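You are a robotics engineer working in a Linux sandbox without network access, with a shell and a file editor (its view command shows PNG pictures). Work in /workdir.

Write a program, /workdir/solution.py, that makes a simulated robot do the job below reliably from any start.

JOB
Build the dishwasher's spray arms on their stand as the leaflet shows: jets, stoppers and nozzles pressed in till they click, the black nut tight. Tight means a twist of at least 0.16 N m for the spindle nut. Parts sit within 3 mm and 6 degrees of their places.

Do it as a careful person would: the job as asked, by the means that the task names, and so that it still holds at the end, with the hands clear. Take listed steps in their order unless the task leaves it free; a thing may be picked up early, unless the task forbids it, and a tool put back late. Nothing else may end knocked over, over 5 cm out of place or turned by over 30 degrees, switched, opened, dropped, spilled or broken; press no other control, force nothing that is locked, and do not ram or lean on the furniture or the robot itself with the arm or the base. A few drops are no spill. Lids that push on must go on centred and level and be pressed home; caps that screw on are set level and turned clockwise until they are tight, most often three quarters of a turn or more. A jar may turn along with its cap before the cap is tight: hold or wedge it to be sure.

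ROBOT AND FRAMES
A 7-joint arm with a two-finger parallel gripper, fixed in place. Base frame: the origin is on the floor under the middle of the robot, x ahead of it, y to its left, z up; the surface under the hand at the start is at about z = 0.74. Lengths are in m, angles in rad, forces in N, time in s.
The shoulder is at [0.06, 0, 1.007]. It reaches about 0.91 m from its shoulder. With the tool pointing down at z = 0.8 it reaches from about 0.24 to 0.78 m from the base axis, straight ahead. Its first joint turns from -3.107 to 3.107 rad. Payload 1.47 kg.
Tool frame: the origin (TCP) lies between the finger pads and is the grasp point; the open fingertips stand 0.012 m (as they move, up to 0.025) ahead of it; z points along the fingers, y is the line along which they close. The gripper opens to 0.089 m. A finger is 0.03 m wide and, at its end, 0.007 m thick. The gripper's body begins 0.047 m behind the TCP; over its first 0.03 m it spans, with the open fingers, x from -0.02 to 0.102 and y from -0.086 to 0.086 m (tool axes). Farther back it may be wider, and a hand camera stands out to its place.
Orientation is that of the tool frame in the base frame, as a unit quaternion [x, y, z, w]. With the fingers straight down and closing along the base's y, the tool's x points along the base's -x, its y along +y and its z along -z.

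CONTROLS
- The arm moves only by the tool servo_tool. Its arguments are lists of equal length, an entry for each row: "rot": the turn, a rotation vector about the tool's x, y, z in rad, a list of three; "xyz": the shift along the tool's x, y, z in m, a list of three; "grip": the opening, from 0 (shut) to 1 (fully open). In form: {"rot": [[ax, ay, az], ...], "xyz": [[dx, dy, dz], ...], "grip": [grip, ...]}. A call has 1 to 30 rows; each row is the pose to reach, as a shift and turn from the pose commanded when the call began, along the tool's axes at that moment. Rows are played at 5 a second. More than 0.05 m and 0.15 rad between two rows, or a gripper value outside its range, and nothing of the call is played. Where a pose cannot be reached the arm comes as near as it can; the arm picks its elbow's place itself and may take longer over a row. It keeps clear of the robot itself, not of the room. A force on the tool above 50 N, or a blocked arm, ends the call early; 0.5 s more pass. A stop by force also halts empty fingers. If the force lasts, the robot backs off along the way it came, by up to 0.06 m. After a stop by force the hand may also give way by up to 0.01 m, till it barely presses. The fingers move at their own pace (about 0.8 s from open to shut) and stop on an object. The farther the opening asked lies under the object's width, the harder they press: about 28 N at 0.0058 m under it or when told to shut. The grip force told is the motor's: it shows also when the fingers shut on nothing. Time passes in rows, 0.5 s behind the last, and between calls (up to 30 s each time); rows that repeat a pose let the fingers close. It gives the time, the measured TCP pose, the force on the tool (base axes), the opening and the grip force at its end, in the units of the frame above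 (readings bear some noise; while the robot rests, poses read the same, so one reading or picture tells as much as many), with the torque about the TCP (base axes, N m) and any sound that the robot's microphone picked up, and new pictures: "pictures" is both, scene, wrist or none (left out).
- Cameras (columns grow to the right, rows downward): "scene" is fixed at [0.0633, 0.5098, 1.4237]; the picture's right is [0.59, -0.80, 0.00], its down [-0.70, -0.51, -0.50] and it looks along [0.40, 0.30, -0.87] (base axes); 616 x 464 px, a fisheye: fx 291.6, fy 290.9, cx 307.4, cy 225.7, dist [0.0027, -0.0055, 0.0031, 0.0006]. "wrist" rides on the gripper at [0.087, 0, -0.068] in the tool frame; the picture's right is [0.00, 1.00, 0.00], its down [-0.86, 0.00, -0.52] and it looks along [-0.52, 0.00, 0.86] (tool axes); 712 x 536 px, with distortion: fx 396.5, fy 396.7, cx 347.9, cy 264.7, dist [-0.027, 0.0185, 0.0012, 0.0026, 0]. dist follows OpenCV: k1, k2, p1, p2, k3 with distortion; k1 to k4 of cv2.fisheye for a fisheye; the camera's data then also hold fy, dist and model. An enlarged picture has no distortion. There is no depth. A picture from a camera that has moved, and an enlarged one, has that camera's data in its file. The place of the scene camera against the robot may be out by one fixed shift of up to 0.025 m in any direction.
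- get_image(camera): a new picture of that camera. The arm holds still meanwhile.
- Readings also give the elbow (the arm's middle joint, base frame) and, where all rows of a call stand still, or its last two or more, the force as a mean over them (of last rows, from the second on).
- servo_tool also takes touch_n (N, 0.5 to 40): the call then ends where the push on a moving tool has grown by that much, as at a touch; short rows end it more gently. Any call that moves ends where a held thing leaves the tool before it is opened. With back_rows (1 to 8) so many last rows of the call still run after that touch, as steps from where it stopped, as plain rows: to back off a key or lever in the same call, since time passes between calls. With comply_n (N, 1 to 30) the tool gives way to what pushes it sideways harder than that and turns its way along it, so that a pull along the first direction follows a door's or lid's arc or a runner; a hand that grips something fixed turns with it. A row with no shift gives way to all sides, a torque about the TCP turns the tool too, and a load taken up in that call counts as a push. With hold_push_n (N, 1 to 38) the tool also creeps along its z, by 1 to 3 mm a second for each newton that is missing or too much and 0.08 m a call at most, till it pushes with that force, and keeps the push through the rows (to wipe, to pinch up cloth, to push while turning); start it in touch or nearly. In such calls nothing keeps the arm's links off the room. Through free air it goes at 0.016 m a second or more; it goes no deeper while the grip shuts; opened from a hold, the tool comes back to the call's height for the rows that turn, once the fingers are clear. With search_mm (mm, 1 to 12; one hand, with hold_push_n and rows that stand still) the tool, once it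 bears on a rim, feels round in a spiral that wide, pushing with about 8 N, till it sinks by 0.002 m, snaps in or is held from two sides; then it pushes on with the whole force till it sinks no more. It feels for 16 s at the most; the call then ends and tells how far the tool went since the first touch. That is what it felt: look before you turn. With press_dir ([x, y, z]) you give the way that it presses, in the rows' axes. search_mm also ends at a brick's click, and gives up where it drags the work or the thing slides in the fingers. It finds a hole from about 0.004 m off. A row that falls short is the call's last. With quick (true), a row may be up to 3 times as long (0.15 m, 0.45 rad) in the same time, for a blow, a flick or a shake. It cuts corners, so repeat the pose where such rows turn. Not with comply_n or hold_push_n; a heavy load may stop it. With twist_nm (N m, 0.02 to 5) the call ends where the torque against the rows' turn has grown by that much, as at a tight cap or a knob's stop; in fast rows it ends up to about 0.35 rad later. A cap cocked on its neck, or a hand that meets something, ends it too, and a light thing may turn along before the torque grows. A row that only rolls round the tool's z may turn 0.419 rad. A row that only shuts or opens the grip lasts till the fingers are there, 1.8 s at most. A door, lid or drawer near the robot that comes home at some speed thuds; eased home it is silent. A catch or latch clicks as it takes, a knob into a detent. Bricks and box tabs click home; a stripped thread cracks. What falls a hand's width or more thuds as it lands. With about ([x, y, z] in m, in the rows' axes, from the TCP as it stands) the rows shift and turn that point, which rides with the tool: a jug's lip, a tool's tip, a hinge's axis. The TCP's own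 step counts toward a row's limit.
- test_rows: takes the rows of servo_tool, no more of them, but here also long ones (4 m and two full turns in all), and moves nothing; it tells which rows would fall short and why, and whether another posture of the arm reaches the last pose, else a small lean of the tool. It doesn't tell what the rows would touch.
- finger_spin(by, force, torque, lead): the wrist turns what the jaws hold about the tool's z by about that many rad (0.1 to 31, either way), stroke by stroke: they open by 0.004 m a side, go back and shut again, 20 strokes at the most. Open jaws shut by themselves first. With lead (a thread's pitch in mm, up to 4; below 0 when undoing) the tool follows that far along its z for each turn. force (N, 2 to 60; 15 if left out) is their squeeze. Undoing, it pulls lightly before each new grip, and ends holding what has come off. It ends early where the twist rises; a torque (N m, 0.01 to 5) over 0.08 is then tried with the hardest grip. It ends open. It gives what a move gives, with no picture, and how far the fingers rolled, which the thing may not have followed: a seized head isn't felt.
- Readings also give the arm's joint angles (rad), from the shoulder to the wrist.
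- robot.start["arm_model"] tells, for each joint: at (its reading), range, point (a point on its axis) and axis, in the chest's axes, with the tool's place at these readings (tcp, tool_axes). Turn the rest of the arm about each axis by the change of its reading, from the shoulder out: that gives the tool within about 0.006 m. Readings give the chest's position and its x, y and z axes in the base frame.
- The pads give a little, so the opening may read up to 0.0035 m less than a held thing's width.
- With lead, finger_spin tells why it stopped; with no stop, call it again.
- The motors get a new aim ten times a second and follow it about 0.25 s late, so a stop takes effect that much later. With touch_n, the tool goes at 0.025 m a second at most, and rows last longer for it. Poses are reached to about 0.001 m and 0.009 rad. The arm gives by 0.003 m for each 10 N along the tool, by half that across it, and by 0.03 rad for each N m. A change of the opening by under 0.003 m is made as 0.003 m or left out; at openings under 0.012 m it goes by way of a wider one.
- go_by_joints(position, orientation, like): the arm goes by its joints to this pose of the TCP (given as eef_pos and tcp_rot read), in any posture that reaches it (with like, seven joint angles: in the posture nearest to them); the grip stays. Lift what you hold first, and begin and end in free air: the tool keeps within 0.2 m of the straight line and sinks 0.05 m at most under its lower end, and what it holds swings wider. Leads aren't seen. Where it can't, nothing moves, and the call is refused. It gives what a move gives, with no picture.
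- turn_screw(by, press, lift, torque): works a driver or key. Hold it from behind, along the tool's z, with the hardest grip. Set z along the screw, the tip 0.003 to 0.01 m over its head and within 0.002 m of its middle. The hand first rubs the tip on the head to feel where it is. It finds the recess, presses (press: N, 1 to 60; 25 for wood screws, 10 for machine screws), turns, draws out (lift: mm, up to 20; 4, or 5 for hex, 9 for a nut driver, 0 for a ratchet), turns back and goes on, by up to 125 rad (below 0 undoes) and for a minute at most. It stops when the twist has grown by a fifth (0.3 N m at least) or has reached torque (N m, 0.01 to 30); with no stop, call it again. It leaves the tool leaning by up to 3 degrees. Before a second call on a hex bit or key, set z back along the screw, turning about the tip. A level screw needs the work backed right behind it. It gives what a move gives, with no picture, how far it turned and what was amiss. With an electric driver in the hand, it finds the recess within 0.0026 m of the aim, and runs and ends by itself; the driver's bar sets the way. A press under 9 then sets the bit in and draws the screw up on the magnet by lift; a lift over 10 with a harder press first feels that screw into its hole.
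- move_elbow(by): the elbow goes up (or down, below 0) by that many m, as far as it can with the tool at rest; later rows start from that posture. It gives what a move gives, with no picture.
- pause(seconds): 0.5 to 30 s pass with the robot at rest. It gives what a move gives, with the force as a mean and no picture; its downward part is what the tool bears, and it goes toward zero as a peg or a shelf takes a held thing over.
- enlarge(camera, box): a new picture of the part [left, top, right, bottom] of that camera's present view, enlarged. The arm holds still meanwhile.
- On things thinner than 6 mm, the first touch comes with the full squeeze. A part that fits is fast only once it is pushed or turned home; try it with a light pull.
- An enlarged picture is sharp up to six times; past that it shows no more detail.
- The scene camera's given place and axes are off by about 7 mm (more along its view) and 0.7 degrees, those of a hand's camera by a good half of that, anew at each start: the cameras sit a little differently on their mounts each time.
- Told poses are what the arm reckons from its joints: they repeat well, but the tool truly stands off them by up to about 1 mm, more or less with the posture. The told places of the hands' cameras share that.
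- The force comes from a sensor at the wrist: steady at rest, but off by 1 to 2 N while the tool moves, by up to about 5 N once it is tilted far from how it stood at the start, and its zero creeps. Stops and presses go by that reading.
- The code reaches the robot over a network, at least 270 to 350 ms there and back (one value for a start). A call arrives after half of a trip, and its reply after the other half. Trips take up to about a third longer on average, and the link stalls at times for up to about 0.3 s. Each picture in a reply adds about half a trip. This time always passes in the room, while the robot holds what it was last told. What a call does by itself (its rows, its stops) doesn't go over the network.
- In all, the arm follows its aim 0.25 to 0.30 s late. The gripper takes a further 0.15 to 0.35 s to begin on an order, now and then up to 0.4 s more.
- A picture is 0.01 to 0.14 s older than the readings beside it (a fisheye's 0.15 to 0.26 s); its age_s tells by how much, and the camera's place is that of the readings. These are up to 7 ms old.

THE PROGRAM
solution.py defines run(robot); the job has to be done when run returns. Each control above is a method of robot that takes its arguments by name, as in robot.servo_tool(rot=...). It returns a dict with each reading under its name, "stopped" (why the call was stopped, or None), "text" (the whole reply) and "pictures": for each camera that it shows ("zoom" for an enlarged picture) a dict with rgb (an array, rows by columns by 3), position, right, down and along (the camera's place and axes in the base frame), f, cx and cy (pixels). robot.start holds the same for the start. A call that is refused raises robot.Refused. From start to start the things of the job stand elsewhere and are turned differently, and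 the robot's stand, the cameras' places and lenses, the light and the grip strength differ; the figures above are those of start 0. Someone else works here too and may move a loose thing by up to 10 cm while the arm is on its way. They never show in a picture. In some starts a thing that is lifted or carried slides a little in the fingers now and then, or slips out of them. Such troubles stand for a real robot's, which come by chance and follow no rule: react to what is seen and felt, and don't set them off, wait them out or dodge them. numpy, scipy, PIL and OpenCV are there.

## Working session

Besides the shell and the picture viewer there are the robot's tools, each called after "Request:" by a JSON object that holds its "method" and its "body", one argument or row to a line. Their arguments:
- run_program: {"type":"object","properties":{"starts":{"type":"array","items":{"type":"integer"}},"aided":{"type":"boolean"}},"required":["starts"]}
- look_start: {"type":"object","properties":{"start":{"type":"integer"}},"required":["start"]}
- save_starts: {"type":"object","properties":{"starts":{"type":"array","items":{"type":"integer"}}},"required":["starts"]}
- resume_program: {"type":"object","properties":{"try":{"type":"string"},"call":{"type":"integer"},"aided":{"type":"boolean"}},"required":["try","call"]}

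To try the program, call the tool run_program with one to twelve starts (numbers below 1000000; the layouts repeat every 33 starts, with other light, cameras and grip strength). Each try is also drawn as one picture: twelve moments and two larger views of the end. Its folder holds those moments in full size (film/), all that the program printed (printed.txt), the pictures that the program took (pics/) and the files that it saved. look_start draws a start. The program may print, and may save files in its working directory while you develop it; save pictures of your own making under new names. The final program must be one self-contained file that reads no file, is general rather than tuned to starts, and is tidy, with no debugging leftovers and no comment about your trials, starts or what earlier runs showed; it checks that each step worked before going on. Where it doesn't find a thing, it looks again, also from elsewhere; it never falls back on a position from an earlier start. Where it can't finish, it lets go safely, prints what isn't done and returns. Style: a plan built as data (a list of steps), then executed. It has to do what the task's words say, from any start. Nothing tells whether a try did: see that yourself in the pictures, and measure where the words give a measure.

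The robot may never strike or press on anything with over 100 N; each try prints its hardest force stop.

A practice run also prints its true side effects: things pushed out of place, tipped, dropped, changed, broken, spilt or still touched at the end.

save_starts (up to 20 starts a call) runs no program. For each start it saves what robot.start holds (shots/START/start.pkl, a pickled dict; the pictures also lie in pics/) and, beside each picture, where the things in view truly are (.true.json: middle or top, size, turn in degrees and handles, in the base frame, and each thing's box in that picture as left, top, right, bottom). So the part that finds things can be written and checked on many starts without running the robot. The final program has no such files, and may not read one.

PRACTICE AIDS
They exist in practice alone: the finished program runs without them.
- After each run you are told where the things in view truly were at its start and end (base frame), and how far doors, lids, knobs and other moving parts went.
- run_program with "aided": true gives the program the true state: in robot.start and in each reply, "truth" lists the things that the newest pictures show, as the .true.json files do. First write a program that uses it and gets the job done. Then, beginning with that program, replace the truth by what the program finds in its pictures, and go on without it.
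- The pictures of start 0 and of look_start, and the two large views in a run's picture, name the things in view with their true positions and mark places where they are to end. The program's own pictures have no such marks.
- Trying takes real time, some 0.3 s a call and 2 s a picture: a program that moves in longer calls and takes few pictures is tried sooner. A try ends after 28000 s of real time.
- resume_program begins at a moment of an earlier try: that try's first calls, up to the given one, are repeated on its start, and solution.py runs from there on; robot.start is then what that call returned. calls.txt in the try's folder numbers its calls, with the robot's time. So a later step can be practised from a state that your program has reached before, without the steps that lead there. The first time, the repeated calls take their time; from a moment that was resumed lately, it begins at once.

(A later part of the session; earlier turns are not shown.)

```bash
cd /workdir/src; cat h_job.py
```

```text
# ---------------------------------------------------------------------------------------------
# Fetching parts
# ---------------------------------------------------------------------------------------------

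SURVEY_HEIGHT, LOOK_HEIGHT = 0.42, 0.26
SURVEY = ((-0.25, -0.12), (-0.33, 0.08), (0.0, 0.08), (0.33, 0.08), (0.25, -0.12))
WIDER_SURVEY = ((0.55, -0.15), (0.6, 0.1), (0.35, 0.3), (0.15, 0.0), (0.0, -0.2), (-0.15, 0.0),
                (-0.35, 0.3), (-0.6, 0.1), (-0.55, -0.15))


class Fetcher:
    """Finds the parts, and takes them up in a grip from which they can be fitted."""

    def __init__(self, robot):
        self.arm = Arm(robot.start)
        self.hand, self.bench = Hand(robot, self.arm), Bench(self.arm.shoulder)
        self.planner = Planner(self.arm, self.bench)

    def travel(self, reaches, what):
        """Goes to the first of the poses that there is a way to."""
        for reach in islice(reaches, 5):
            if self.hand.go(reach.posture, self.bench.obstacles()):
                return reach
        raise Mishap(f"there is no way to {what}")

    def look(self, target, height):
        self.travel(self.planner.viewpoints(target, height), "a point of view")
        self.hand.open_to(FULL_OPENING)
        return self.hand.picture()

    def look_round(self, spots):
        """Views of spots that are given along and across the stand."""
        stand, views = self.bench.stand, []
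        for along, across in spots:
            try:
                views.append(self.look(stand.centre + along * stand.axis + across * stand.across, SURVEY_HEIGHT))
            except Mishap:
                self.hand.shift(0.02 * UP)
        return views

    def find_stand(self):
        hand, shoulder, views = self.hand, self.arm.shoulder, []
        heading = self.planner.outward(hand.place)
        for swing in (0.0, 0.55, -0.55, 1.1, -1.1, -1.65):
            views.append(self.look(shoulder + 0.47 * level(heading + np.copysign(1, heading) * swing), 0.46))
            hand.optics.table_tint = table_tint(views)
            stand, score = Chart(views, shoulder, 0.9).locate(PLATE)
            if score > 0.7:
                break
        else:
            raise Mishap("the stand isn't to be seen")
        if stand.across @ (stand.centre - shoulder) < 0:
            stand.axis = -stand.axis
        self.bench.stand = stand
        views += self.look_round(SURVEY)
        hand.optics.table_tint, hand.optics.mount = table_tint(views), find_mount(views)
        self.bench.read_survey(views)
        self.measure_stand()

    def measure_stand(self):
        """The plate's direction and, from several sides, the place of the spindle."""
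        hand, bench, sightings = self.hand, self.bench, []
        view = self.look(bench.stand.centre, 0.3)
        near, _ = Chart([view], bench.stand.centre, 0.25, cell=0.002).refine(bench.stand)
        stand = measure_stand(view, near)
        top = at_height(stand.centre, BOSS_TOP)
        for side in (0, 1, -1):
            if side:
                self.travel(self.planner.viewpoints(top, 0.3, side * np.array([1.5, 1.2, 0.9])), "a point of view")
            view = hand.zoom(top, 0.04)
            boss = find_rim(view, top, BOSS_RADIUS, 0.01, 0.0004)
            if boss is None:
                raise Mishap("the stand's spindle isn't to be seen")
            sightings.append((view, boss))
        bench.stand = Thing(PLATE, at_height(square_mount(hand.optics, sightings), PLATE.height / 2), stand.axis)

    def survey(self, wanted=None):
        """Looks over the whole table, and farther round if a wanted kind of part doesn't show."""
        views = self.look_round(SURVEY)
        self.bench.read_survey(views)
        if wanted is not None and not self.bench.loose(wanted):
            self.bench.read_survey(views + self.look_round(WIDER_SURVEY))
        self.hand.lost = False

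    def find(self, kind):
        """The loose part of a kind that is easiest to take."""
        if not self.bench.loose(kind):
            self.survey(kind)
        parts = self.bench.loose(kind)
        if not parts:
            raise Mishap(f"no {kind.name} is to be seen")
        return min(parts, key=lambda part: (not self.planner.has_grip(part, ready=True),
                                            apart(part.centre, self.bench.stand.centre)))

    def review(self, part):
        """The part and its neighbours as they lie now, from above."""
        bench = self.bench
        view = self.look(part.centre, 0.36 if isinstance(part.kind, Slab) else LOOK_HEIGHT)
        if bench.slab_moved(view):
            self.survey()
            raise Mishap("things have been moved")
        bench.note_parts(view, 0.22)
        if isinstance(part.kind, Slab):
            bench.slabs[part.kind] = Chart([view], part.centre, 0.25, cell=0.002).refine(part)[0]
        now = min(bench.loose(part.kind), key=lambda other: apart(other.centre, part.centre), default=None)
        if now is None or apart(now.centre, part.centre) > 0.12:
            raise Mishap(f"the {part.kind.name} isn't where it was")
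        return now

    def refit(self, part):
        """Measures the part from close above it."""
        bench, kind = self.bench, part.kind
        view = self.hand.zoom(part.centre, 0.04)
        if isinstance(kind, Round):
            fitted, score = fit_part(view, kind, part.centre, bench.support(part.centre), bench.lookalikes(kind))
            if score < 0.55:
                bench.remove(part)
                raise Mishap(f"the {kind.name} isn't where it was")
            part.centre, part.axis, part.seen_from = fitted.centre, fitted.axis, fitted.seen_from
        if isinstance(kind, Slab) or not (kind.stem or part.lying):
            half = thickness(kind) / 2 * UP
            top = find_rim(view, part.centre + half, kind.face, 0.012 if isinstance(kind, Slab) else 0.002)
            if top is not None:
                part.centre = top - half
            elif isinstance(kind, Slab):
                bench.remove(part)
                raise Mishap(f"the {kind.name} isn't where it was")

    def hover_over(self, part):
        """Brings the open fingers over the part.  Returns the grip that they are set for."""
        hand = self.hand
        for _ in range(3):
            first = next(self.planner.grips(part), None)
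            if first is None:
                break
            hand.open_to(first.opening)
            came_by = self.travel(self.planner.grips(part), f"the {part.kind.name}")
            self.refit(part)
            for grip in islice(self.planner.grips(part), 12):
                if (grip.hold.ready >= came_by.hold.ready and np.abs(grip.posture - came_by.posture).max() < 0.3
                        and np.linalg.norm(rotvec(grip.axes.T @ came_by.axes)) < 0.3):
                    hand.move(grip.place + HOVER * UP, grip.axes, grip.opening)
                    return grip
        raise Mishap(f"the fingers find no room at the {part.kind.name}")

    def pick_up(self, part):
        hand, kind = self.hand, part.kind
        grip = self.hover_over(part)
        if hand.move(grip.place, touch_n=4):
            if hand.place[2] > grip.place[2] + 0.0025:
                raise Mishap(f"the fingers met something beside the {kind.name}")
            hand.move(at_height(hand.aim, hand.place[2] + 0.001))
        hand.move(opening=0.0)
        if hand.opening < 0.004 or (grip.hold.ready and not -0.004 < hand.opening - grip.hold.width < 0.003):
            hand.open_to(grip.opening)
            raise Mishap(f"the fingers missed the {kind.name}")
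        place, in_plane = at_height(grip.place, hand.aim[2]), np.array([1, 0, 1])
        axis = UP if isinstance(kind, Slab) else part.axis
        hand.held = Held(part, grip, (part.centre - place) @ grip.axes * in_plane,
                         unit(axis @ grip.axes * in_plane + [1e-9, 0, 0]), (surface(part) - place) @ grip.axes)
        self.bench.remove(part)
        hand.shift(HOVER * UP, step=0.015)

    def put_down(self):
        """Lays the held part on a free spot, where it is easy to take."""
        hand, held = self.hand, self.hand.held
        landing = self.travel(self.planner.landings(held.part, held.grip), "a free spot")
        hand.move(landing.place + 0.02 * UP)
        hand.move(landing.place - 0.001 * UP, touch_n=2.5)
        hand.move(at_height(hand.aim, hand.place[2] + 0.0005))
        hand.open_to(max(held.grip.opening, hand.opening + 0.008))
        self.bench.add(landing.outcome)
        hand.shift(HOVER * UP, step=0.015)
        return landing.outcome

    def make_room(self, part):
        """Puts away the nearest neighbour of a part that the fingers can't get at."""
        others = [other for other in self.bench.parts
                  if other is not part and apart(other.centre, part.centre) < 0.08]
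        for other in sorted(others, key=lambda other: apart(other.centre, part.centre)):
            if self.planner.has_grip(other):
                self.pick_up(other)
                self.put_down()
                return

    def take(self, kind):
        part = self.find(kind)
        for _ in range(4):
            part = self.review(part)
            if not self.planner.has_grip(part):
                self.make_room(part)
            self.pick_up(part)
            if self.hand.held.grip.hold.ready:
                return self.hand.held
            part = self.put_down()
        raise Mishap(f"the {kind.name} can't be gripped for fitting")

    def clear_stand(self):
        """Moves the parts that the spray arms would cover."""
        for _ in range(len(self.bench.parts)):
            covered = [part for part in self.bench.parts if apart(part.centre, self.bench.stand.centre) < 0.27
                       and not self.planner.has_grip(part, STACKED_BEFORE[part.kind], easy=True)]
            covered = [part for part in covered if self.planner.has_grip(part)]
            if not covered:
                return
            self.pick_up(self.review(min(covered, key=lambda part: not self.planner.has_grip(part, easy=True))))
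            self.put_down()

    def recover(self):
        """Gets clear after a mishap, with empty fingers."""
        hand = self.hand
        hand.shift(np.clip(0.17 - hand.place[2], 0.0, HOVER) * UP, step=0.015)
        if hand.held is not None:
            self.put_down()
        if hand.lost:
            self.survey()


# ---------------------------------------------------------------------------------------------
# Fitting parts
# ---------------------------------------------------------------------------------------------


class Builder(Fetcher):
    """Fits the parts to the stand."""

    def check_held(self, view=None):
        """Brings the held part's place in the fingers up to date."""
        hand, held = self.hand, self.hand.held
        top, kind = held.centre + held.half, held.part.kind
        view = view or hand.zoom(hand.place + hand.axes @ top, kind.face + 0.014)
        found = measure_held(view, top, held.axis, kind.face)
        if found is None:
            raise Mishap(f"the {kind.name} doesn't sit right in the fingers")
        slide, axis, ray = found[0] - top, found[1], unit(top - CAMERA_PLACE)
        aside = slide - (slide @ ray) * ray
        if np.arccos(min(axis @ held.axis, 1.0)) > 0.08:
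            held.axis = unit(axis * [1, 0, 1])
        held.centre = top + (aside if np.linalg.norm(aside) < 0.0015 else slide) - held.half

    def lower(self, height, force=5):
        """Lowers the held part's foot to a height, giving way to the sides.  Returns how far above it it stops."""
        hand, held = self.hand, self.hand.held
        goal = height - (hand.aim_axes @ (held.centre - held.half))[2]
        for _ in range(5):
            if not hand.move(at_height(hand.aim, goal - 0.002), step=0.004, touch_n=force):
                break
            if hand.place[2] < goal + 0.0015:
                break
            touched = hand.place[2]
            hand.shift(-0.002 * UP, rest=2)
            aside = hand.push * [1, 1, 0]
            if np.linalg.norm(aside) < 1.5 and hand.place[2] > touched - 0.001:
                break
            hand.shift(GIVE * hand.push)
        return hand.place[2] - goal

    def over_spindle(self, kind, seat):
        """Takes a part and holds it upright just over the spindle.  Returns the height to lower it to."""
        hand, bench = self.hand, self.bench
        held = self.take(kind)
        reach = self.travel(self.planner.spindle_poses(kind, held.centre - held.half, seat), "the spindle")
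        self.check_held()
        axes = reach.axes @ turn([0, held.upright_lean, 0])
        foot = axes @ (held.centre - held.half)
        hand.move(at_height(bench.stand.centre, SPINDLE_TOP + 0.006) - foot, axes)
        hand.tare()
        return max(seat, self.planner.lowest_over_spindle(kind) + foot[2])

    def stack(self, kind, seat):
        hand = self.hand
        height = self.over_spindle(kind, seat)
        if self.lower(height) > 0.0025:
            hand.move(at_height(hand.aim, hand.aim[2] + SPINDLE_TOP + 0.02 - height), step=0.01)
            raise Mishap(f"the {kind.name} doesn't go down the spindle")
        hand.move(at_height(hand.aim, hand.place[2]))
        hand.open_to(hand.opening + 0.012)
        self.bench.stacked += 1
        hand.move(at_height(hand.aim, SPINDLE_TOP + 0.06), step=0.015)

    def screw_on_nut(self):
        hand, bench = self.hand, self.bench
        self.over_spindle(NUT, NUT_SEAT)
        if not 0.005 < self.lower(NUT_SEAT, 4) < 0.012:
            raise Mishap("the nut doesn't sit on the thread")
        bench.stacked += 1
        hand.move(at_height(hand.aim, hand.place[2]))
        hand.open_to(0.046)
        hand.move(at_height(bench.stand.centre, hand.aim[2]), tool_axes(bearing(hand.axes[:, 0])))

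    def tighten_nut(self):
        hand = self.hand
        for _ in range(5):
            if hand.spin(by=14, force=15, torque=0.25, lead=1.5):
                break
        hand.move(opening=0.0, rest=2)
        free = hand.torque[2]
        twist = 0.0
        for _ in range(25):
            hand.move(axes=hand.aim_axes @ turn([0, 0, 0.012]), rest=2)
            twist = hand.torque[2] - free
            if twist > NUT_TORQUE + 0.08:
                break
        hand.open_to(0.05)
        hand.shift(HOVER * UP, step=0.015)
        if twist < NUT_TORQUE + 0.08:
            raise Mishap("the nut isn't tight")

    def aim_peg(self, reach, arm_kind, distance):
        """Holds the peg over its hole.  Returns where the tool is when the tip is in the hole's mouth."""
        hand, bench, held = self.hand, self.bench, self.hand.held
        hole = bench.hole(arm_kind, distance)
        far = hand.zoom(hole, 0.03)
        hole = find_rim(far, hole, arm_kind.mouth, 0.004 if arm_kind is WASH_ARM else 0.014)
        if hole is None:
            raise Mishap("the hole isn't to be seen")
        self.check_held()
        axes = tool_axes(bearing(reach.axes[:, 2]), held.upright_lean)
        hand.move(hole + 0.015 * UP - axes @ (held.centre - held.half), axes)
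        near = hand.zoom(hole + 0.018 * UP, 0.022)
        hole = find_rim(near, hole, arm_kind.mouth, 0.003)
        if hole is None:
            raise Mishap("the hole isn't to be seen")
        self.check_held(near)
        tcp, axes = near.tool
        return hand.aim + hole - (tcp + axes @ (held.centre - held.half))

    def press(self, mouth, arm_kind, force):
        """Pushes the held peg into its hole.  Returns whether it clicked."""
        hand, peg = self.hand, self.hand.held.part.kind
        rocking = 0.0 if arm_kind is WASH_ARM else 0.012
        hand.move(mouth + 0.006 * UP)
        hand.tare()
        hand.move(mouth - (0.004 if arm_kind is WASH_ARM else 0.009) * UP, rest=2)
        while "snap" not in hand.heard:
            if hand.push[2] > force or mouth[2] - hand.place[2] > peg.stem_length + rocking + 0.004:
                return False
            hand.shift(GIVE * hand.push * [1, 1, 0] - 0.0015 * UP, rest=2)
        return True

    def fit_peg(self, peg, arm_kind, distance):
        hand, bench = self.hand, self.bench
        held = self.take(peg)
        poses = self.planner.peg_poses(arm_kind, distance, held.centre - held.half, held.upright_lean, peg)
        reach = self.travel(poses, "the hole")
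        for force in (20, 23, 26):
            mouth = self.aim_peg(reach, arm_kind, distance)
            if self.press(mouth, arm_kind, force):
                break
            hand.move(at_height(hand.aim, mouth[2] + 0.015), step=0.003)
            hand.move(reach.place + peg_approach(reach.axes), reach.axes)
        else:
            raise Mishap(f"the {peg.name} doesn't click in")
        bench.filled.add((arm_kind, distance))
        hand.move(at_height(hand.aim, mouth[2] - peg.stem_length), step=0.003, rest=2)
        hand.shift(GIVE * hand.push)
        hand.open_to(2 * peg.radius + 0.006)
        hand.shift(0.03 * UP, step=0.01)
        hand.shift(peg_approach(reach.axes) - 0.01 * UP)


# ---------------------------------------------------------------------------------------------
# The plan
# ---------------------------------------------------------------------------------------------


@dataclass(frozen=True)
class Step:
    name: str
    action: object
    arguments: tuple = ()


def make_plan():
    def stacking(index):
        kind, seat = STACK[index]
        return Step(f"put the {kind.name} over the spindle", Builder.stack, (kind, seat))

    def pegs(peg, arm, distances):
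        return [Step(f"press a {peg.name} into the {arm.name} at {side * distance:+.3f} m",
                     Builder.fit_peg, (peg, arm, side * distance))
                for distance in distances for side in (-1, 1)]

    return [Step("find the stand and the parts", Builder.find_stand),
            Step("clear the stand", Builder.clear_stand),
            stacking(0), stacking(1),
            *pegs(JET, WASH_ARM, WASH_ARM.holes[:-1]),
            *pegs(STOPPER, WASH_ARM, WASH_ARM.holes[-1:]),
            stacking(2), stacking(3), stacking(4),
            Step("set the nut on the spindle", Builder.screw_on_nut),
            Step("tighten the nut", Builder.tighten_nut),
            *pegs(NOZZLE, RINSE_ARM, RINSE_ARM.holes)]


def attempt(builder, step, tries=5):
    """Does a step, trying again after a mishap.  Returns whether it is done."""
    for count in range(tries + 1):
        try:
            if count:
                builder.recover()
            if count < tries:
                step.action(builder, *step.arguments)
                return True
        except (Mishap, builder.hand.robot.Refused) as mishap:
            print(f"{step.name}: {mishap}")
    return False


def run(robot):
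    builder, plan = Builder(robot), make_plan()
    for index, step in enumerate(plan):
        if not attempt(builder, step):
            print("Not done:", "; ".join(left.name for left in plan[index:]))
            return
    print("The spray arms are built.")
```

```bash
cd /workdir/runs/030_start0; grep -n STEP log.txt; awk '$1>=548' log.txt | cut -c1-170 | grep -v "^[0-9]*     mv.*F \[ *-\?0\.[0-9]* *-\?0\.[0-9]* *-\?0\.[0-9]*\]" | head -150
```

```text
1:0 STEP find the stand and the parts 0s
7:24 STEP clear the stand 78s
17:42 STEP put the bearing ring over the spindle 129s
29:63 STEP put the wash arm over the spindle 194s
44:87 STEP press a jet into the wash arm at -0.050 m 283s
68:119 STEP press a jet into the wash arm at +0.050 m 359s
92:157 STEP press a jet into the wash arm at -0.090 m 412s
116:191 STEP press a jet into the wash arm at +0.090 m 455s
150:245 STEP press a jet into the wash arm at -0.130 m 519s
184:296 STEP press a jet into the wash arm at +0.130 m 580s
218:348 STEP press a stopper into the wash arm at -0.170 m 643s
244:387 STEP press a stopper into the wash arm at +0.170 m 691s
280:438 STEP put the spacer over the spindle 755s
302:474 STEP put the rinse arm over the spindle 799s
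314:493 STEP put the bearing ring over the spindle 822s
326:513 STEP set the nut on the spindle 846s
346:540 STEP tighten the nut 875s
352:548 STEP press a nozzle into the rinse arm at -0.062 m 1013s
373:578 STEP press a nozzle into the rinse arm at +0.062 m 1069s
396:612 STEP press a nozzle into the rinse arm at -0.122 m 1147s
421:650 STEP press a nozzle into the rinse arm at +0.122 m 1243s
548 STEP press a nozzle into the rinse arm at -0.062 m 1013s
555   refit nozzle [424.3 100.4   6.7] [-0.1 -0.3  0. ] 0.01 [0.89]
556  grip nozzle [424.2 100.1   6.7] [ 0.94 -0.35  0.  ] ready True lean -0.055 roll 0.0 shift -0.015 op 0.024
562   rim 5.0 [408.4 267.7  99. ] [0.1 0.7 0. ]
563   held 5.0 [-4.   0.  20.7] (array([ 2.3,  0.1, -1.7]), array([0.   , 0.002, 0.006]))
565   rim 5.0 [408.6 268.5  99. ] [ 0.6 -0.3  0. ]
565   held 5.0 [-3.7  0.1 21. ] (array([ 2.1, -0. , -2.1]), array([0.001, 0.003, 0.009]))
568     mv [423.8 252.8 120. ] d [-0.2 -0.2  1.9] F [-2.6 -2.9  6.8] T [ 0.02  0.24 -0.08] o 14.0
569     mv [423.5 252.9 119.5] d [0.3 0.8 2.9] F [-1.2 -2.2  7.5] T [ 0.06  0.22 -0.08] o 14.0
570     mv [423.5 252.6 118.8] d [0.6 1.1 3.7] F [0.  0.3 8.6] T [ 0.11  0.18 -0.17] o 14.0
571     mv [423.3 252.8 117.7] d [0.4 1.2 4.1] F [ 0.1 -1.1 10.6] T [ 0.14  0.24 -0.17] o 14.0
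572     mv [423.4 252.8 117.2] d [0.5 1.6 5.1] F [-0.5 -0.6 12.2] T [ 0.16  0.26 -0.15] o 14.0
573    servo_tool snap 
573     mv [423.7 252.7 114.2] d [1.  1.7 3.6] F [-0.2  0.4  8.8] T [ 0.1   0.15 -0.15] o 14.0
574     mv [423.6 251.9 118.2] d [0.9 0.9 0.1] F [1.9 1.8 0.1] T [ 0.04  0.04 -0.22] o 14.0
578 STEP press a nozzle into the rinse arm at +0.062 m 1069s
583     mv [693.1 201.1 157.1] d [ 0.4 -0.   0.2] F [-0.1  0.1  0. ] T [ 0.07 -0.09  0.09] o 88.3
587   refit nozzle [730.1 213.2   6.7] [-0.5 -0.5  0. ] 0.02 [0.93]
588  grip nozzle [729.6 212.6   6.7] [ 0.84 -0.55  0.  ] ready True lean -0.055 roll 0.08 shift -0.015 op 0.024
589     mv [742.9 202.4  29.2] d [0.3 0.3 0.6] F [ 0.  -0.1  0. ] T [ 0.08 -0.04  0.  ] o 23.9
594   rim 5.0 [496.2 355.4  99. ] [-1.2  1.5  0. ]
595   held 5.0 [-3.9  0.  22.2] (array([ 2.1,  0.1, -1.1]), array([-0.   ,  0.007, -0.003]))
597   rim 5.0 [494.9 356.9  99. ] [-0.5  0.3  0. ]
597   held 5.0 [-3.4  0.1 22.7] (array([ 1.6,  0. , -1.5]), array([-0.   ,  0.006, -0.004]))
600     mv [478.9 372.4 120.4] d [ 0.4 -0.2  2.6] F [-1.6 -1.2  5.6] T [-0.17 -0.07  0.08] o 13.6
601     mv [479.  372.3 120. ] d [0.9 0.1 3.7] F [-1.6 -1.6  7.1] T [-0.2  -0.07  0.05] o 13.6
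602     mv [479.1 371.9 119.5] d [1.5 0.1 4.7] F [-0.8  0.   8.2] T [-0.18 -0.12  0.11] o 13.6
603     mv [479.1 371.9 118.4] d [1.8 0.1 5.1] F [-0.6 -0.4  8.5] T [-0.24 -0.17  0.1 ] o 13.6
604     mv [478.9 371.9 117.9] d [1.7 0.3 6.1] F [0.9 0.7 9.7] T [-0.2  -0.21  0.14] o 13.6
605     mv [478.8 371.9 117.1] d [1.4 0.  6.8] F [-1.4 -0.9 11.7] T [-0.28 -0.19  0.07] o 13.6
606     mv [478.7 371.8 116.7] d [1.7 0.2 7.9] F [ 0.2  0.3 12.9] T [-0.26 -0.23  0.09] o 13.6
607    servo_tool snap 
607     mv [479.  372.  113.8] d [1.9 0.3 6.5] F [-0.3 -0.3 10.7] T [-0.25 -0.11  0.08] o 13.6
608     mv [477.6 372.5 117.9] d [0.5 0.8 0.1] F [1.9 2.  0.2] T [-0.03 -0.09  0.18] o 13.6
612 STEP press a nozzle into the rinse arm at -0.122 m 1147s
621   refit nozzle [765.6 122.3   6.7] [-0.4 -0.7  0. ] 0.01 [0.92]
622  grip nozzle [765.2 121.5   6.7] [ 0.04 -1.    0.  ] ready True lean -0.055 roll 0.0 shift -0.015 op 0.024
623     mv [764.9 105.1  27.1] d [-0.9  0.2 -0.1] F [0.  0.2 0. ] T [ 0.05 -0.01  0.  ] o 23.9
630   rim 5.0 [366.  225.3  99. ] [ 3.7 -3.6  0. ]
631   held 5.0 [-4.   0.  20.7] (array([ 2.5,  0.1, -1.4]), array([ 0.   , -0.003,  0.005]))
633   rim 5.0 [369.7 221.7  99. ] [ 0.6 -0.5  0. ]
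633   held 5.0 [-3.5  0.1 21.2] (array([ 2.1, -0. , -2. ]), array([ 0.   , -0.001,  0.008]))
636     mv [384.7 206.  118.4] d [-0.8  0.5  0.5] F [-0.7 -0.8  2.9] T [-0.01  0.11 -0.12] o 14.0
637     mv [384.9 206.2 117.6] d [-0.4  0.9  1.2] F [-1.  -0.9  4.5] T [ 0.02  0.14 -0.14] o 14.0
638     mv [384.6 206.2 116.9] d [-0.4  1.2  2. ] F [0.3 0.1 6. ] T [ 0.08  0.13 -0.19] o 14.0
639     mv [385.  206.  116.2] d [-0.   0.9  2.8] F [-1.  -0.9  7.9] T [ 0.08  0.18 -0.15] o 14.0
640     mv [384.9 205.9 115.6] d [0.2 1.1 3.7] F [ 0.4  0.1 10.7] T [ 0.17  0.21 -0.17] o 14.0
641     mv [385.  205.9 115.1] d [0.1 1.1 4.7] F [ 0.1  0.  12.3] T [ 0.19  0.24 -0.17] o 14.0
642     mv [385.  206.  114.1] d [0.1 1.2 5.2] F [ 0.  -0.2 14.4] T [ 0.2   0.27 -0.15] o 14.0
643     mv [386.1 205.6 110.9] d [1.2 0.8 3.5] F [1.5 0.3 9.7] T [ 0.12  0.14 -0.21] o 14.0
644     mv [385.2 206.4 110. ] d [-0.1  1.5  4.1] F [ 0.1 -0.3 11.9] T [ 0.16  0.23 -0.18] o 14.0
645    servo_tool snap 
645     mv [385.6 206.1 107.2] d [0.2 1.3 2.8] F [0.5 0.5 9.5] T [ 0.15  0.16 -0.17] o 14.0
650 STEP press a nozzle into the rinse arm at +0.122 m 1243s
653     mv [682.2 -40.  157.4] d [-0.3  0.6  0.5] F [0.  0.1 0. ] T [ 0.05 -0.05  0.09] o 88.8
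657   refit nozzle [721.8 -43.2   6.7] [-0.7 -0.7  0. ] 0.01 [0.82]
658  grip nozzle [721.1 -43.9   6.7] [-0.14  0.99  0.  ] ready True lean -0.055 roll 0.0 shift -0.015 op 0.024
668   rim 5.0 [538.6 397.8  99. ] [-5.4  5.2  0. ]
669   held 5.0 [-4.   0.  20.7] (array([ 1.2,  0.1, -1.6]), array([0.   , 0.002, 0.007]))
671   rim 5.0 [533.2 403.   99. ] [-0.4  0.2  0. ]
671   held 5.0 [-4.2  0.1 20.5] (array([ 1.5, -0. , -1.5]), array([0.   , 0.003, 0.008]))
674     mv [518.6 416.5 119.8] d [ 0.1 -0.4  1.5] F [ 0.3 -0.2  2.4] T [-0.09 -0.02  0.09] o 14.0
675     mv [518.8 416.5 118.9] d [ 0.2 -0.4  2.1] F [-0.1 -0.6  4.3] T [-0.12 -0.04  0.08] o 14.0
676     mv [518.5 416.7 118.1] d [-0.1  0.   2.8] F [-0.8 -1.6  5.4] T [-0.19 -0.06  0.1 ] o 14.0
677     mv [518.9 416.3 117.7] d [0.6 0.1 3.9] F [-0.9 -1.5  7. ] T [-0.21 -0.07  0.05] o 14.0
678     mv [519.2 416.  117.5] d [1.1 0.2 5.2] F [ 0.4 -0.3  8. ] T [-0.21 -0.14  0.12] o 14.0
679     mv [519.4 415.8 117. ] d [1.2 0.1 6.2] F [-0.1 -0.3  9.8] T [-0.23 -0.14  0.1 ] o 14.0
680     mv [519.5 416.  116.6] d [1.4 0.4 7.3] F [-0.2 -1.2 11.2] T [-0.27 -0.15  0.08] o 14.0
681     mv [519.5 415.7 115.9] d [1.4 0.5 8.1] F [ 0.9  0.1 12.6] T [-0.28 -0.22  0.15] o 14.0
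682     mv [520.1 415.5 115.4] d [1.7 0.2 9.1] F [-1.  -0.9 13.6] T [-0.33 -0.18  0.08] o 14.0
683     mv [520.1 415.5 115. ] d [ 2.   0.5 10.2] F [-0.1 -0.4 15. ] T [-0.35 -0.24  0.11] o 14.0
684     mv [520.2 415.2 114.6] d [ 2.2  0.3 11.3] F [-0.4 -0.7 16.9] T [-0.38 -0.24  0.1 ] o 14.0
685     mv [520.4 415.2 112.9] d [ 2.5  0.5 11.1] F [-0.7 -1.  17.4] T [-0.41 -0.25  0.08] o 14.0
686     mv [520.4 415.2 112.1] d [ 2.7  0.8 11.8] F [ 0.7  0.3 18. ] T [-0.36 -0.29  0.12] o 14.0
687     mv [520.6 415.1 111.1] d [ 2.7  0.7 12.3] F [-0.7 -1.  18.5] T [-0.38 -0.25  0.1 ] o 14.0
688     mv [520.5 414.9 110. ] d [ 2.8  0.8 12.7] F [ 0.7  0.3 19.1] T [-0.39 -0.3   0.08] o 14.0
689     mv [520.9 414.7 109.3] d [ 3.   0.5 13.5] F [ 0.6  0.3 19.6] T [-0.37 -0.29  0.1 ] o 14.0
690     mv [520.9 414.6 107.3] d [ 2.8  0.3 13. ] F [ 0.8  0.1 19.4] T [-0.37 -0.29  0.14] o 14.0
691     mv [521.2 414.6 104.8] d [ 2.9  0.2 12. ] F [-0.9 -1.2 18.9] T [-0.38 -0.24  0.11] o 14.0
692     mv [520.8 414.9 104.6] d [ 2.7  0.9 13.3] F [ 0.5 -0.3 19.4] T [-0.36 -0.27  0.14] o 13.6
693     mv [521.1 414.7 103.4] d [ 2.9  0.8 13.6] F [ 0.7  0.4 19.5] T [-0.37 -0.3   0.12] o 13.6
694     mv [521.4 414.5 103.1] d [ 3.   0.5 14.8] F [-0.3 -0.4 22.3] T [-0.47 -0.3   0.08] o 13.6
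697   rim 5.0 [538.6 397.8  99. ] [-9.4  8.7  0. ]
698   held 5.0 [-4.2  0.1 20.5] (array([12.5, -0. , -3.1]), array([ 0.001, -0.002,  0.013]))
700   rim 5.0 [529.2 406.5  99. ] [-0.5  0.4  0. ]
700   held 5.0 [ 8.4  0.1 17.4] (array([ 0.1, -0. , -0.1]), array([ 0.001, -0.001,  0.017]))
702     mv [516.  418.9 120.4] d [-0.1  0.2 -0.1] F [ 0.2 -0.1  0. ] T [-0.06 -0.02  0.12] o 13.6
703     mv [516.1 418.8 107.7] d [0.  0.1 2.2] F [-0.3 -0.6  3.4] T [-0.18 -0.05  0.07] o 13.6
704     mv [516.4 418.6 107.2] d [0.4 0.1 3.2] F [-0.8 -0.4  4.9] T [-0.2  -0.05  0.06] o 13.6
705     mv [516.1 418.5 106.6] d [0.4 0.1 4.1] F [0.4 0.  6.2] T [-0.24 -0.09  0.12] o 13.6
706     mv [516.1 418.4 106.3] d [0.2 0.  5.3] F [0.3 0.8 7.5] T [-0.25 -0.08  0.06] o 13.6
707     mv [516.5 418.3 105.9] d [ 0.6 -0.3  6.4] F [-1.8 -1.2  9.6] T [-0.33 -0.06  0.  ] o 13.6
708     mv [516.2 418.4 105.6] d [0.8 0.1 7.6] F [-0.5 -0.9 10.9] T [-0.37 -0.09  0.08] o 13.6
709     mv [516.7 418.5 105. ] d [1.4 0.5 8.5] F [-1.4 -0.3 13.5] T [-0.45 -0.11 -0.01] o 13.6
710     mv [516.5 418.6 104.7] d [1.7 0.7 9.7] F [ 0.   0.1 15. ] T [-0.47 -0.14  0.05] o 13.6
711     mv [516.2 418.4 104.6] d [ 1.4  0.5 11.1] F [-0.1 -0.4 16.3] T [-0.49 -0.13  0.07] o 13.6
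712     mv [516.2 418.4 104.1] d [ 1.4  0.6 12.1] F [-0.7 -0.8 17.8] T [-0.54 -0.14  0.08] o 13.6
713     mv [516.4 418.4 103.4] d [ 1.8  0.8 12.9] F [-1.  -1.1 19.3] T [-0.59 -0.14  0.04] o 13.6
714     mv [516.6 418.3 103.2] d [ 2.3  1.  14.2] F [-1.4 -1.3 20.9] T [-0.63 -0.14  0.01] o 13.6
715     mv [516.5 418.3 102.9] d [ 2.6  1.4 15.4] F [-0.6 -0.3 23.3] T [-0.67 -0.18  0.05] o 13.6
718   rim 5.0 [538.6 397.8  99. ] [-8.8  8.2  0. ]
719   held 5.0 [ 8.4  0.1 17.4] (array([ 0.1,  0. , -0.1]), array([ 0.001, -0.001,  0.015]))
721   rim 5.0 [529.7 406.   99. ] [-0.1  0.   0. ]
721   held 5.0 [ 8.4  0.1 17.4] (array([ 0.1, -0. , -0.1]), array([ 0.001, -0.   ,  0.017]))
723     mv [516.  418.2 120.8] d [-0.7  0.1  0.1] F [0.1 0.  0. ] T [-0.04 -0.02  0.11] o 13.6
724     mv [517.1 418.1 107.6] d [0.4 0.  1.9] F [1.3 1.5 2.9] T [-0.11 -0.08  0.15] o 13.6
725     mv [517.5 418.1 107.1] d [ 0.4 -0.4  2.9] F [-0.7 -0.2  4.5] T [-0.17 -0.06  0.08] o 13.6
726     mv [517.5 418.  106.5] d [ 0.6 -0.5  3.8] F [-1.6 -1.5  6.6] T [-0.25 -0.06  0.07] o 13.6
727     mv [517.4 418.1 106.3] d [1.  0.1 5.1] F [-0.1 -0.2  7.9] T [-0.24 -0.09  0.11] o 13.6
728     mv [517.4 418.1 106. ] d [1.  0.1 6.3] F [-0.5 -0.5  9.4] T [-0.31 -0.11  0.11] o 13.6
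729     mv [517.7 417.9 105.4] d [1.5 0.1 7.2] F [-1.  -0.8 11.1] T [-0.35 -0.09  0.08] o 13.6
730     mv [517.5 417.9 105. ] d [1.6 0.3 8.3] F [-0.1  0.4 13.6] T [-0.39 -0.12  0.1 ] o 13.6
731     mv [517.6 418.1 104.9] d [1.7 0.4 9.7] F [-0.4  0.  15.2] T [-0.44 -0.13  0.08] o 13.6
732     mv [517.8 418.  104.7] d [ 2.   0.3 11. ] F [-0.6 -0.3 16.7] T [-0.49 -0.13  0.03] o 13.6
733     mv [517.9 417.6 104.1] d [ 2.3  0.  11.9] F [-1.1 -0.4 18. ] T [-0.5  -0.11 -0.01] o 13.6
734     mv [518.  417.7 103.6] d [ 2.7  0.2 12.9] F [-1.5 -1.9 19.4] T [-0.56 -0.11  0.06] o 13.6
735     mv [518.1 417.6 103.5] d [ 3.3  0.7 14.3] F [-0.3  1.1 20.7] T [-0.55 -0.16  0.03] o 13.6
736     mv [518.1 417.5 103.1] d [ 3.4  0.3 15.4] F [-0.7 -0.3 23.5] T [-0.63 -0.15  0.04] o 13.6
737     mv [518.  417.7 102.9] d [ 3.5  0.6 16.7] F [-1.3 -0.7 25.2] T [-0.68 -0.16  0.03] o 13.6
738     mv [518.1 417.6 102.7] d [ 4.   0.7 18. ] F [-1.7 -0.9 26.8] T [-0.72 -0.16 -0.02] o 13.6
740 MISHAP the nozzle doesn't click in
748  put nozzle [700.  -39.9   6.7]
754   refit nozzle [709.8 -39.5   6.7] [-0.4 -0.7  0. ] -0.0 [0.9]
755  grip nozzle [709.5 -40.2   6.7] [ 1.   -0.04  0.  ] ready True lean -0.055 roll 0.0 shift -0.015 op 0.024
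763   rim 5.0 [538.6 397.8  99. ] [-9.2  8.3  0. ]
764   held 5.0 [-4.   0.  20.7] (array([ 1.5,  0.1, -1.2]), array([-0.   , -0.004, -0.002]))
766   rim 5.0 [529.4 406.   99. ] [-0.3  0.1  0. ]
766   held 5.0 [-3.8  0.1 20.9] (array([ 1.5, -0. , -1.5]), array([ 0.   , -0.002,  0.001]))
769     mv [514.4 420.9 118.7] d [-0.2  0.3  0.7] F [-0.1 -0.3  1.6] T [-0.08 -0.04  0.06] o 13.6
770     mv [514.5 420.6 117.4] d [-0.   0.   0.9] F [-0.6 -0.2  2.6] T [-0.11 -0.07  0.08] o 13.6
771     mv [514.6 420.6 116.6] d [0.3 0.1 1.6] F [-0.7 -0.2  3.6] T [-0.09 -0.05  0.07] o 13.6
772     mv [514.4 420.3 116. ] d [ 0.3 -0.1  2.5] F [0.5 1.  4.4] T [-0.11 -0.12  0.1 ] o 13.6
773     mv [514.6 420.5 115.2] d [ 0.3 -0.2  3.2] F [-1.2 -1.6  6.1] T [-0.18 -0.08  0.05] o 13.6
774     mv [514.6 420.2 114.8] d [ 0.7 -0.1  4.3] F [0.5 0.5 6.2] T [-0.15 -0.14  0.06] o 13.6
775     mv [515.  420.3 114.2] d [ 0.9 -0.1  5.2] F [-1.7 -2.5  8.2] T [-0.22 -0.1   0.06] o 13.6
776     mv [515.  419.6 113. ] d [ 1.4 -0.1  5.5] F [-0.2 -0.3  9.3] T [-0.14 -0.12  0.09] o 13.6
777     mv [514.7 419.9 112.4] d [1.2 0.3 6.4] F [0.9 0.6 9.8] T [-0.18 -0.21  0.12] o 13.6
778     mv [515.1 419.5 111.8] d [ 1.3 -0.2  7.3] F [-0.8 -1.  11.4] T [-0.23 -0.18  0.06] o 13.6
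779     mv [514.9 419.6 110.7] d [1.4 0.2 7.7] F [ 0.3 -0.2 11.9] T [-0.24 -0.22  0.09] o 13.6
780     mv [514.9 419.8 110.2] d [1.3 0.4 8.7] F [-1.4 -1.7 13.6] T [-0.3  -0.19  0.01] o 13.6
781    servo_tool snap 
781     mv [514.8 419.5 107.5] d [1.6 0.6 7.5] F [ 0.5  0.9 11.7] T [-0.24 -0.18  0.11] o 13.6
782     mv [513.2 420.6 118.2] d [-0.   1.7  0.2] F [2.2 3.3 0.3] T [ 0.  -0.1  0.1] o 13.6
786 END 1589s
```

```bash
cd /workdir/runs/030_start0; head -c 1500 calls.txt; echo; ls; awk '$1>=95 && $1<=165' log.txt | cut -c1-170
```

```text
1 2.3 s go_by_joints
2 4.9 s go_by_joints
3 5.2 s get_image
4 7.9 s go_by_joints
5 8.2 s get_image
6 10.5 s go_by_joints
7 10.8 s get_image
8 13.4 s go_by_joints
9 13.8 s get_image
10 15.6 s go_by_joints
11 15.9 s get_image
12 18.8 s go_by_joints
13 19.1 s get_image
14 27.8 s go_by_joints
15 28.1 s get_image
16 28.7 s enlarge
17 31.9 s go_by_joints
18 34.1 s go_by_joints
19 34.5 s enlarge
20 37.0 s go_by_joints
21 39.2 s go_by_joints
22 41.4 s go_by_joints
23 43.6 s go_by_joints
24 43.9 s enlarge
25 46.5 s go_by_joints
26 48.8 s go_by_joints
27 49.1 s get_image
28 51.7 s servo_tool
29 53.8 s go_by_joints
30 54.1 s enlarge
31 55.5 s servo_tool
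32 58.8 s servo_tool
33 60.3 s servo_tool
34 62.0 s servo_tool
35 63.4 s go_by_joints
36 65.1 s go_by_joints
37 66.6 s go_by_joints
38 67.9 s servo_tool
39 70.0 s servo_tool
40 71.0 s servo_tool
41 72.5 s servo_tool
42 74.2 s servo_tool
43 75.7 s go_by_joints
44 77.4 s go_by_joints
45 79.3 s servo_tool
46 79.6 s get_image
47 82.2 s servo_tool
48 83.9 s go_by_joints
49 85.6 s go_by_joints
50 86.0 s enlarge
51 87.4 s servo_tool
52 90.7 s servo_tool
53 92.4 s servo_tool
54 94.3 s servo_tool
55 96.0 s go_by_joints
56 97.6 s go_by_joints
57 98.0 s enlarge
58 99.2 s servo_tool
59 100.7 s servo_tool
60 105.1 s servo_tool
61 106.2 s servo_tool
62 107.7 s servo_tool
63 110.0 s servo_tool
64 111.7 s go_by_joints
65 113.4 s servo_tool
66 113.7 s get_image
67 115.8 s servo_tool
68 118.7 s go_by_joints
69 119.0 s enlarge
70 120.3 s servo_tool
71 123.
calls.txt
film
film.png
log.txt
pics
printed.txt
solution.py
views.pkl
95     mv [515.1 128.1  28.1] d [-0.4  0.3  0.3] F [0.  0.3 0.1] T [ 0.01 -0.05 -0.02] o 27.2
96     mv [514.9 128.   28. ] d [-0.6  0.2  0.2] F [-0.1  0.3 -0.1] T [ 0.   -0.05 -0.02] o 16.8
100   rim 6.6 [417.  346.9  57. ] [-0.6  0.5  0. ]
101   held 6.2 [-1.9  0.  20.1] (array([ 6. , -0. , -5.7]), array([ 0.001, -0.006,  0.007]))
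103   rim 6.6 [416.3 347.4  57. ] [ 0.4 -0.6  0. ]
103   held 6.2 [-1.8 -0.  20.2] (array([ 5.9, -0. , -5.8]), array([ 0.001, -0.004,  0.01 ]))
105     mv [396.1 346.8  91.5] d [-0.4 -0.   0.1] F [-0.3  0.3  0.1] T [-0.06 -0.07  0.1 ] o 16.8
106     mv [396.5 346.8  81.7] d [ 0.  -0.   0.3] F [ 0.8 -0.7  0.6] T [-0.05 -0.16  0.16] o 16.8
107     mv [396.5 346.8  79.6] d [-0.2  0.2 -0.3] F [ 0.2 -0.4 -0.3] T [-0.05 -0.11  0.14] o 16.8
108     mv [396.6 346.6  78.7] d [-0.2  0.1  0.3] F [ 0.1 -0.3 -0.2] T [-0.05 -0.1   0.15] o 16.8
109     mv [396.9 347.1  78.1] d [0.1 0.7 1.2] F [-0.3 -0.5  3.3] T [-0.06 -0.15  0.1 ] o 16.8
110     mv [396.8 347.1  77.9] d [0.1 0.8 2.5] F [ 0.  -0.3  6.1] T [-0.06 -0.21  0.1 ] o 16.8
111     mv [396.8 347.2  77.9] d [0.1 1.  4. ] F [-0.5 -1.   8.4] T [-0.08 -0.24  0.11] o 16.8
112     mv [396.9 347.2  77.8] d [0.3 1.3 5.4] F [-1.2 -1.5 10.6] T [-0.1  -0.27  0.1 ] o 16.8
113     mv [396.9 347.1  77.6] d [0.7 1.7 6.7] F [-1.3 -0.4 13.8] T [-0.07 -0.34  0.11] o 16.8
114    servo_tool snap 
114     mv [396.8 346.6  76.4] d [1.  1.3 7. ] F [-1.3 -1.5 14.8] T [-0.11 -0.33  0.08] o 16.8
115     mv [396.9 346.4  76.9] d [ 1.1  1.1 -0.5] F [ 3.6  2.1 -1.3] T [ 0.   -0.21  0.16] o 16.8
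117     mv [396.5 346.1  77. ] d [-0.4  0.2 -0. ] F [ 0.2 -0.6 -0.3] T [-0.05 -0.12  0.18] o 22.8
119 STEP press a jet into the wash arm at +0.050 m 359s
122     mv [397.1 513.  157.1] d [-0.4  0.1  0.2] F [ 0.1 -0.1  0. ] T [ 0.09 -0.08  0.04] o 88.8
124     mv [397.1 513.  157.1] d [-0.4  0.1  0.2] F [ 0.  -0.1  0. ] T [ 0.09 -0.08  0.03] o 26.5
127   refit jet [418.8 544.7   8.2] [ 0.2 -0.7  0. ] 0.0 [0.95]
128  grip jet [419.  544.    8.2] [-0.25 -0.97  0.  ] ready True lean -0.14 roll 0.0 shift -0.015 op 0.027
129     mv [414.3 527.7  27.7] d [-0.5 -0.1 -0.1] F [ 0.2 -0.2 -0.1] T [ 0.08 -0.02 -0.01] o 26.5
130     mv [414.3 527.6  27.9] d [-0.5 -0.2  0.1] F [ 0.  -0.4  0.2] T [ 0.1  -0.04 -0.01] o 16.8
138   rim 6.6 [487.6 276.2  57. ] [0.1 0.2 0. ]
139   held 6.2 [-1.9  0.  20.1] (array([ 5.8,  0.1, -5.2]), array([0.   , 0.013, 0.001]))
141   rim 6.6 [487.7 276.4  57. ] [-0.7 -0.1  0. ]
141   held 6.2 [-1.7  0.1 20.4] (array([ 5.5,  0. , -5.4]), array([0.001, 0.006, 0.006]))
143     mv [484.  256.1  91.5] d [-0.1  0.3  0.2] F [0.  0.1 0.3] T [-0.03 -0.06 -0.02] o 16.8
144     mv [483.7 255.9  80.9] d [-0.4  0.1 -0.4] F [-0.3  0.2  0. ] T [-0.03 -0.07 -0.08] o 16.8
145     mv [483.7 256.1  80.2] d [-0.3  0.2  0.4] F [0.  0.2 0. ] T [-0.04 -0.06 -0.04] o 16.8
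146     mv [483.7 256.2  78.4] d [-0.3  0.2  0.1] F [-0.4  0.2  1.4] T [ 0.01 -0.07 -0.07] o 16.8
147     mv [483.9 256.3  78.3] d [0.  0.3 1.5] F [-1.1 -0.4  5. ] T [ 0.06 -0.06 -0.06] o 16.8
148     mv [484.  256.3  78.2] d [0.4 0.4 2.9] F [-0.5  0.2  6.5] T [ 0.1  -0.08 -0.07] o 16.8
149     mv [484.  256.3  78.1] d [0.6 0.3 4.3] F [-1.  -0.2  8.6] T [ 0.13 -0.07 -0.06] o 16.8
150     mv [484.  256.3  77.9] d [0.9 0.4 5.6] F [-2.4 -1.4 12.6] T [ 0.19 -0.06 -0.05] o 16.8
151     mv [483.7 256.1  77.8] d [1.3 0.6 7. ] F [-0.8 -1.1 14. ] T [ 0.21 -0.1  -0.06] o 16.8
152    servo_tool snap 
152     mv [483.7 256.1  76.8] d [1.6 0.9 7.5] F [-1.9 -1.5 16.9] T [ 0.26 -0.05  0.  ] o 16.8
153     mv [483.5 256.1  77.1] d [ 1.4  0.9 -0.2] F [ 3.3  2.7 -0.6] T [ 0.05 -0.12 -0.08] o 16.8
155     mv [482.8 255.5  77.2] d [-0.3 -0.5  0.1] F [0.1 0.  0. ] T [-0.02 -0.05 -0.01] o 22.8
157 STEP press a jet into the wash arm at -0.090 m 412s
160     mv [114.1 378.7 157.3] d [ 0.2 -0.3  0.4] F [ 0.1  0.  -0.1] T [ 0.08 -0.03  0.  ] o 88.8
162     mv [114.1 378.7 157.3] d [ 0.2 -0.3  0.4] F [ 0.   0.1 -0.1] T [ 0.07 -0.06 -0.01] o 27.2
165   refit jet [120.  415.8   8.2] [ 0.2 -0.5  0. ] 0.02 [0.94]
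```

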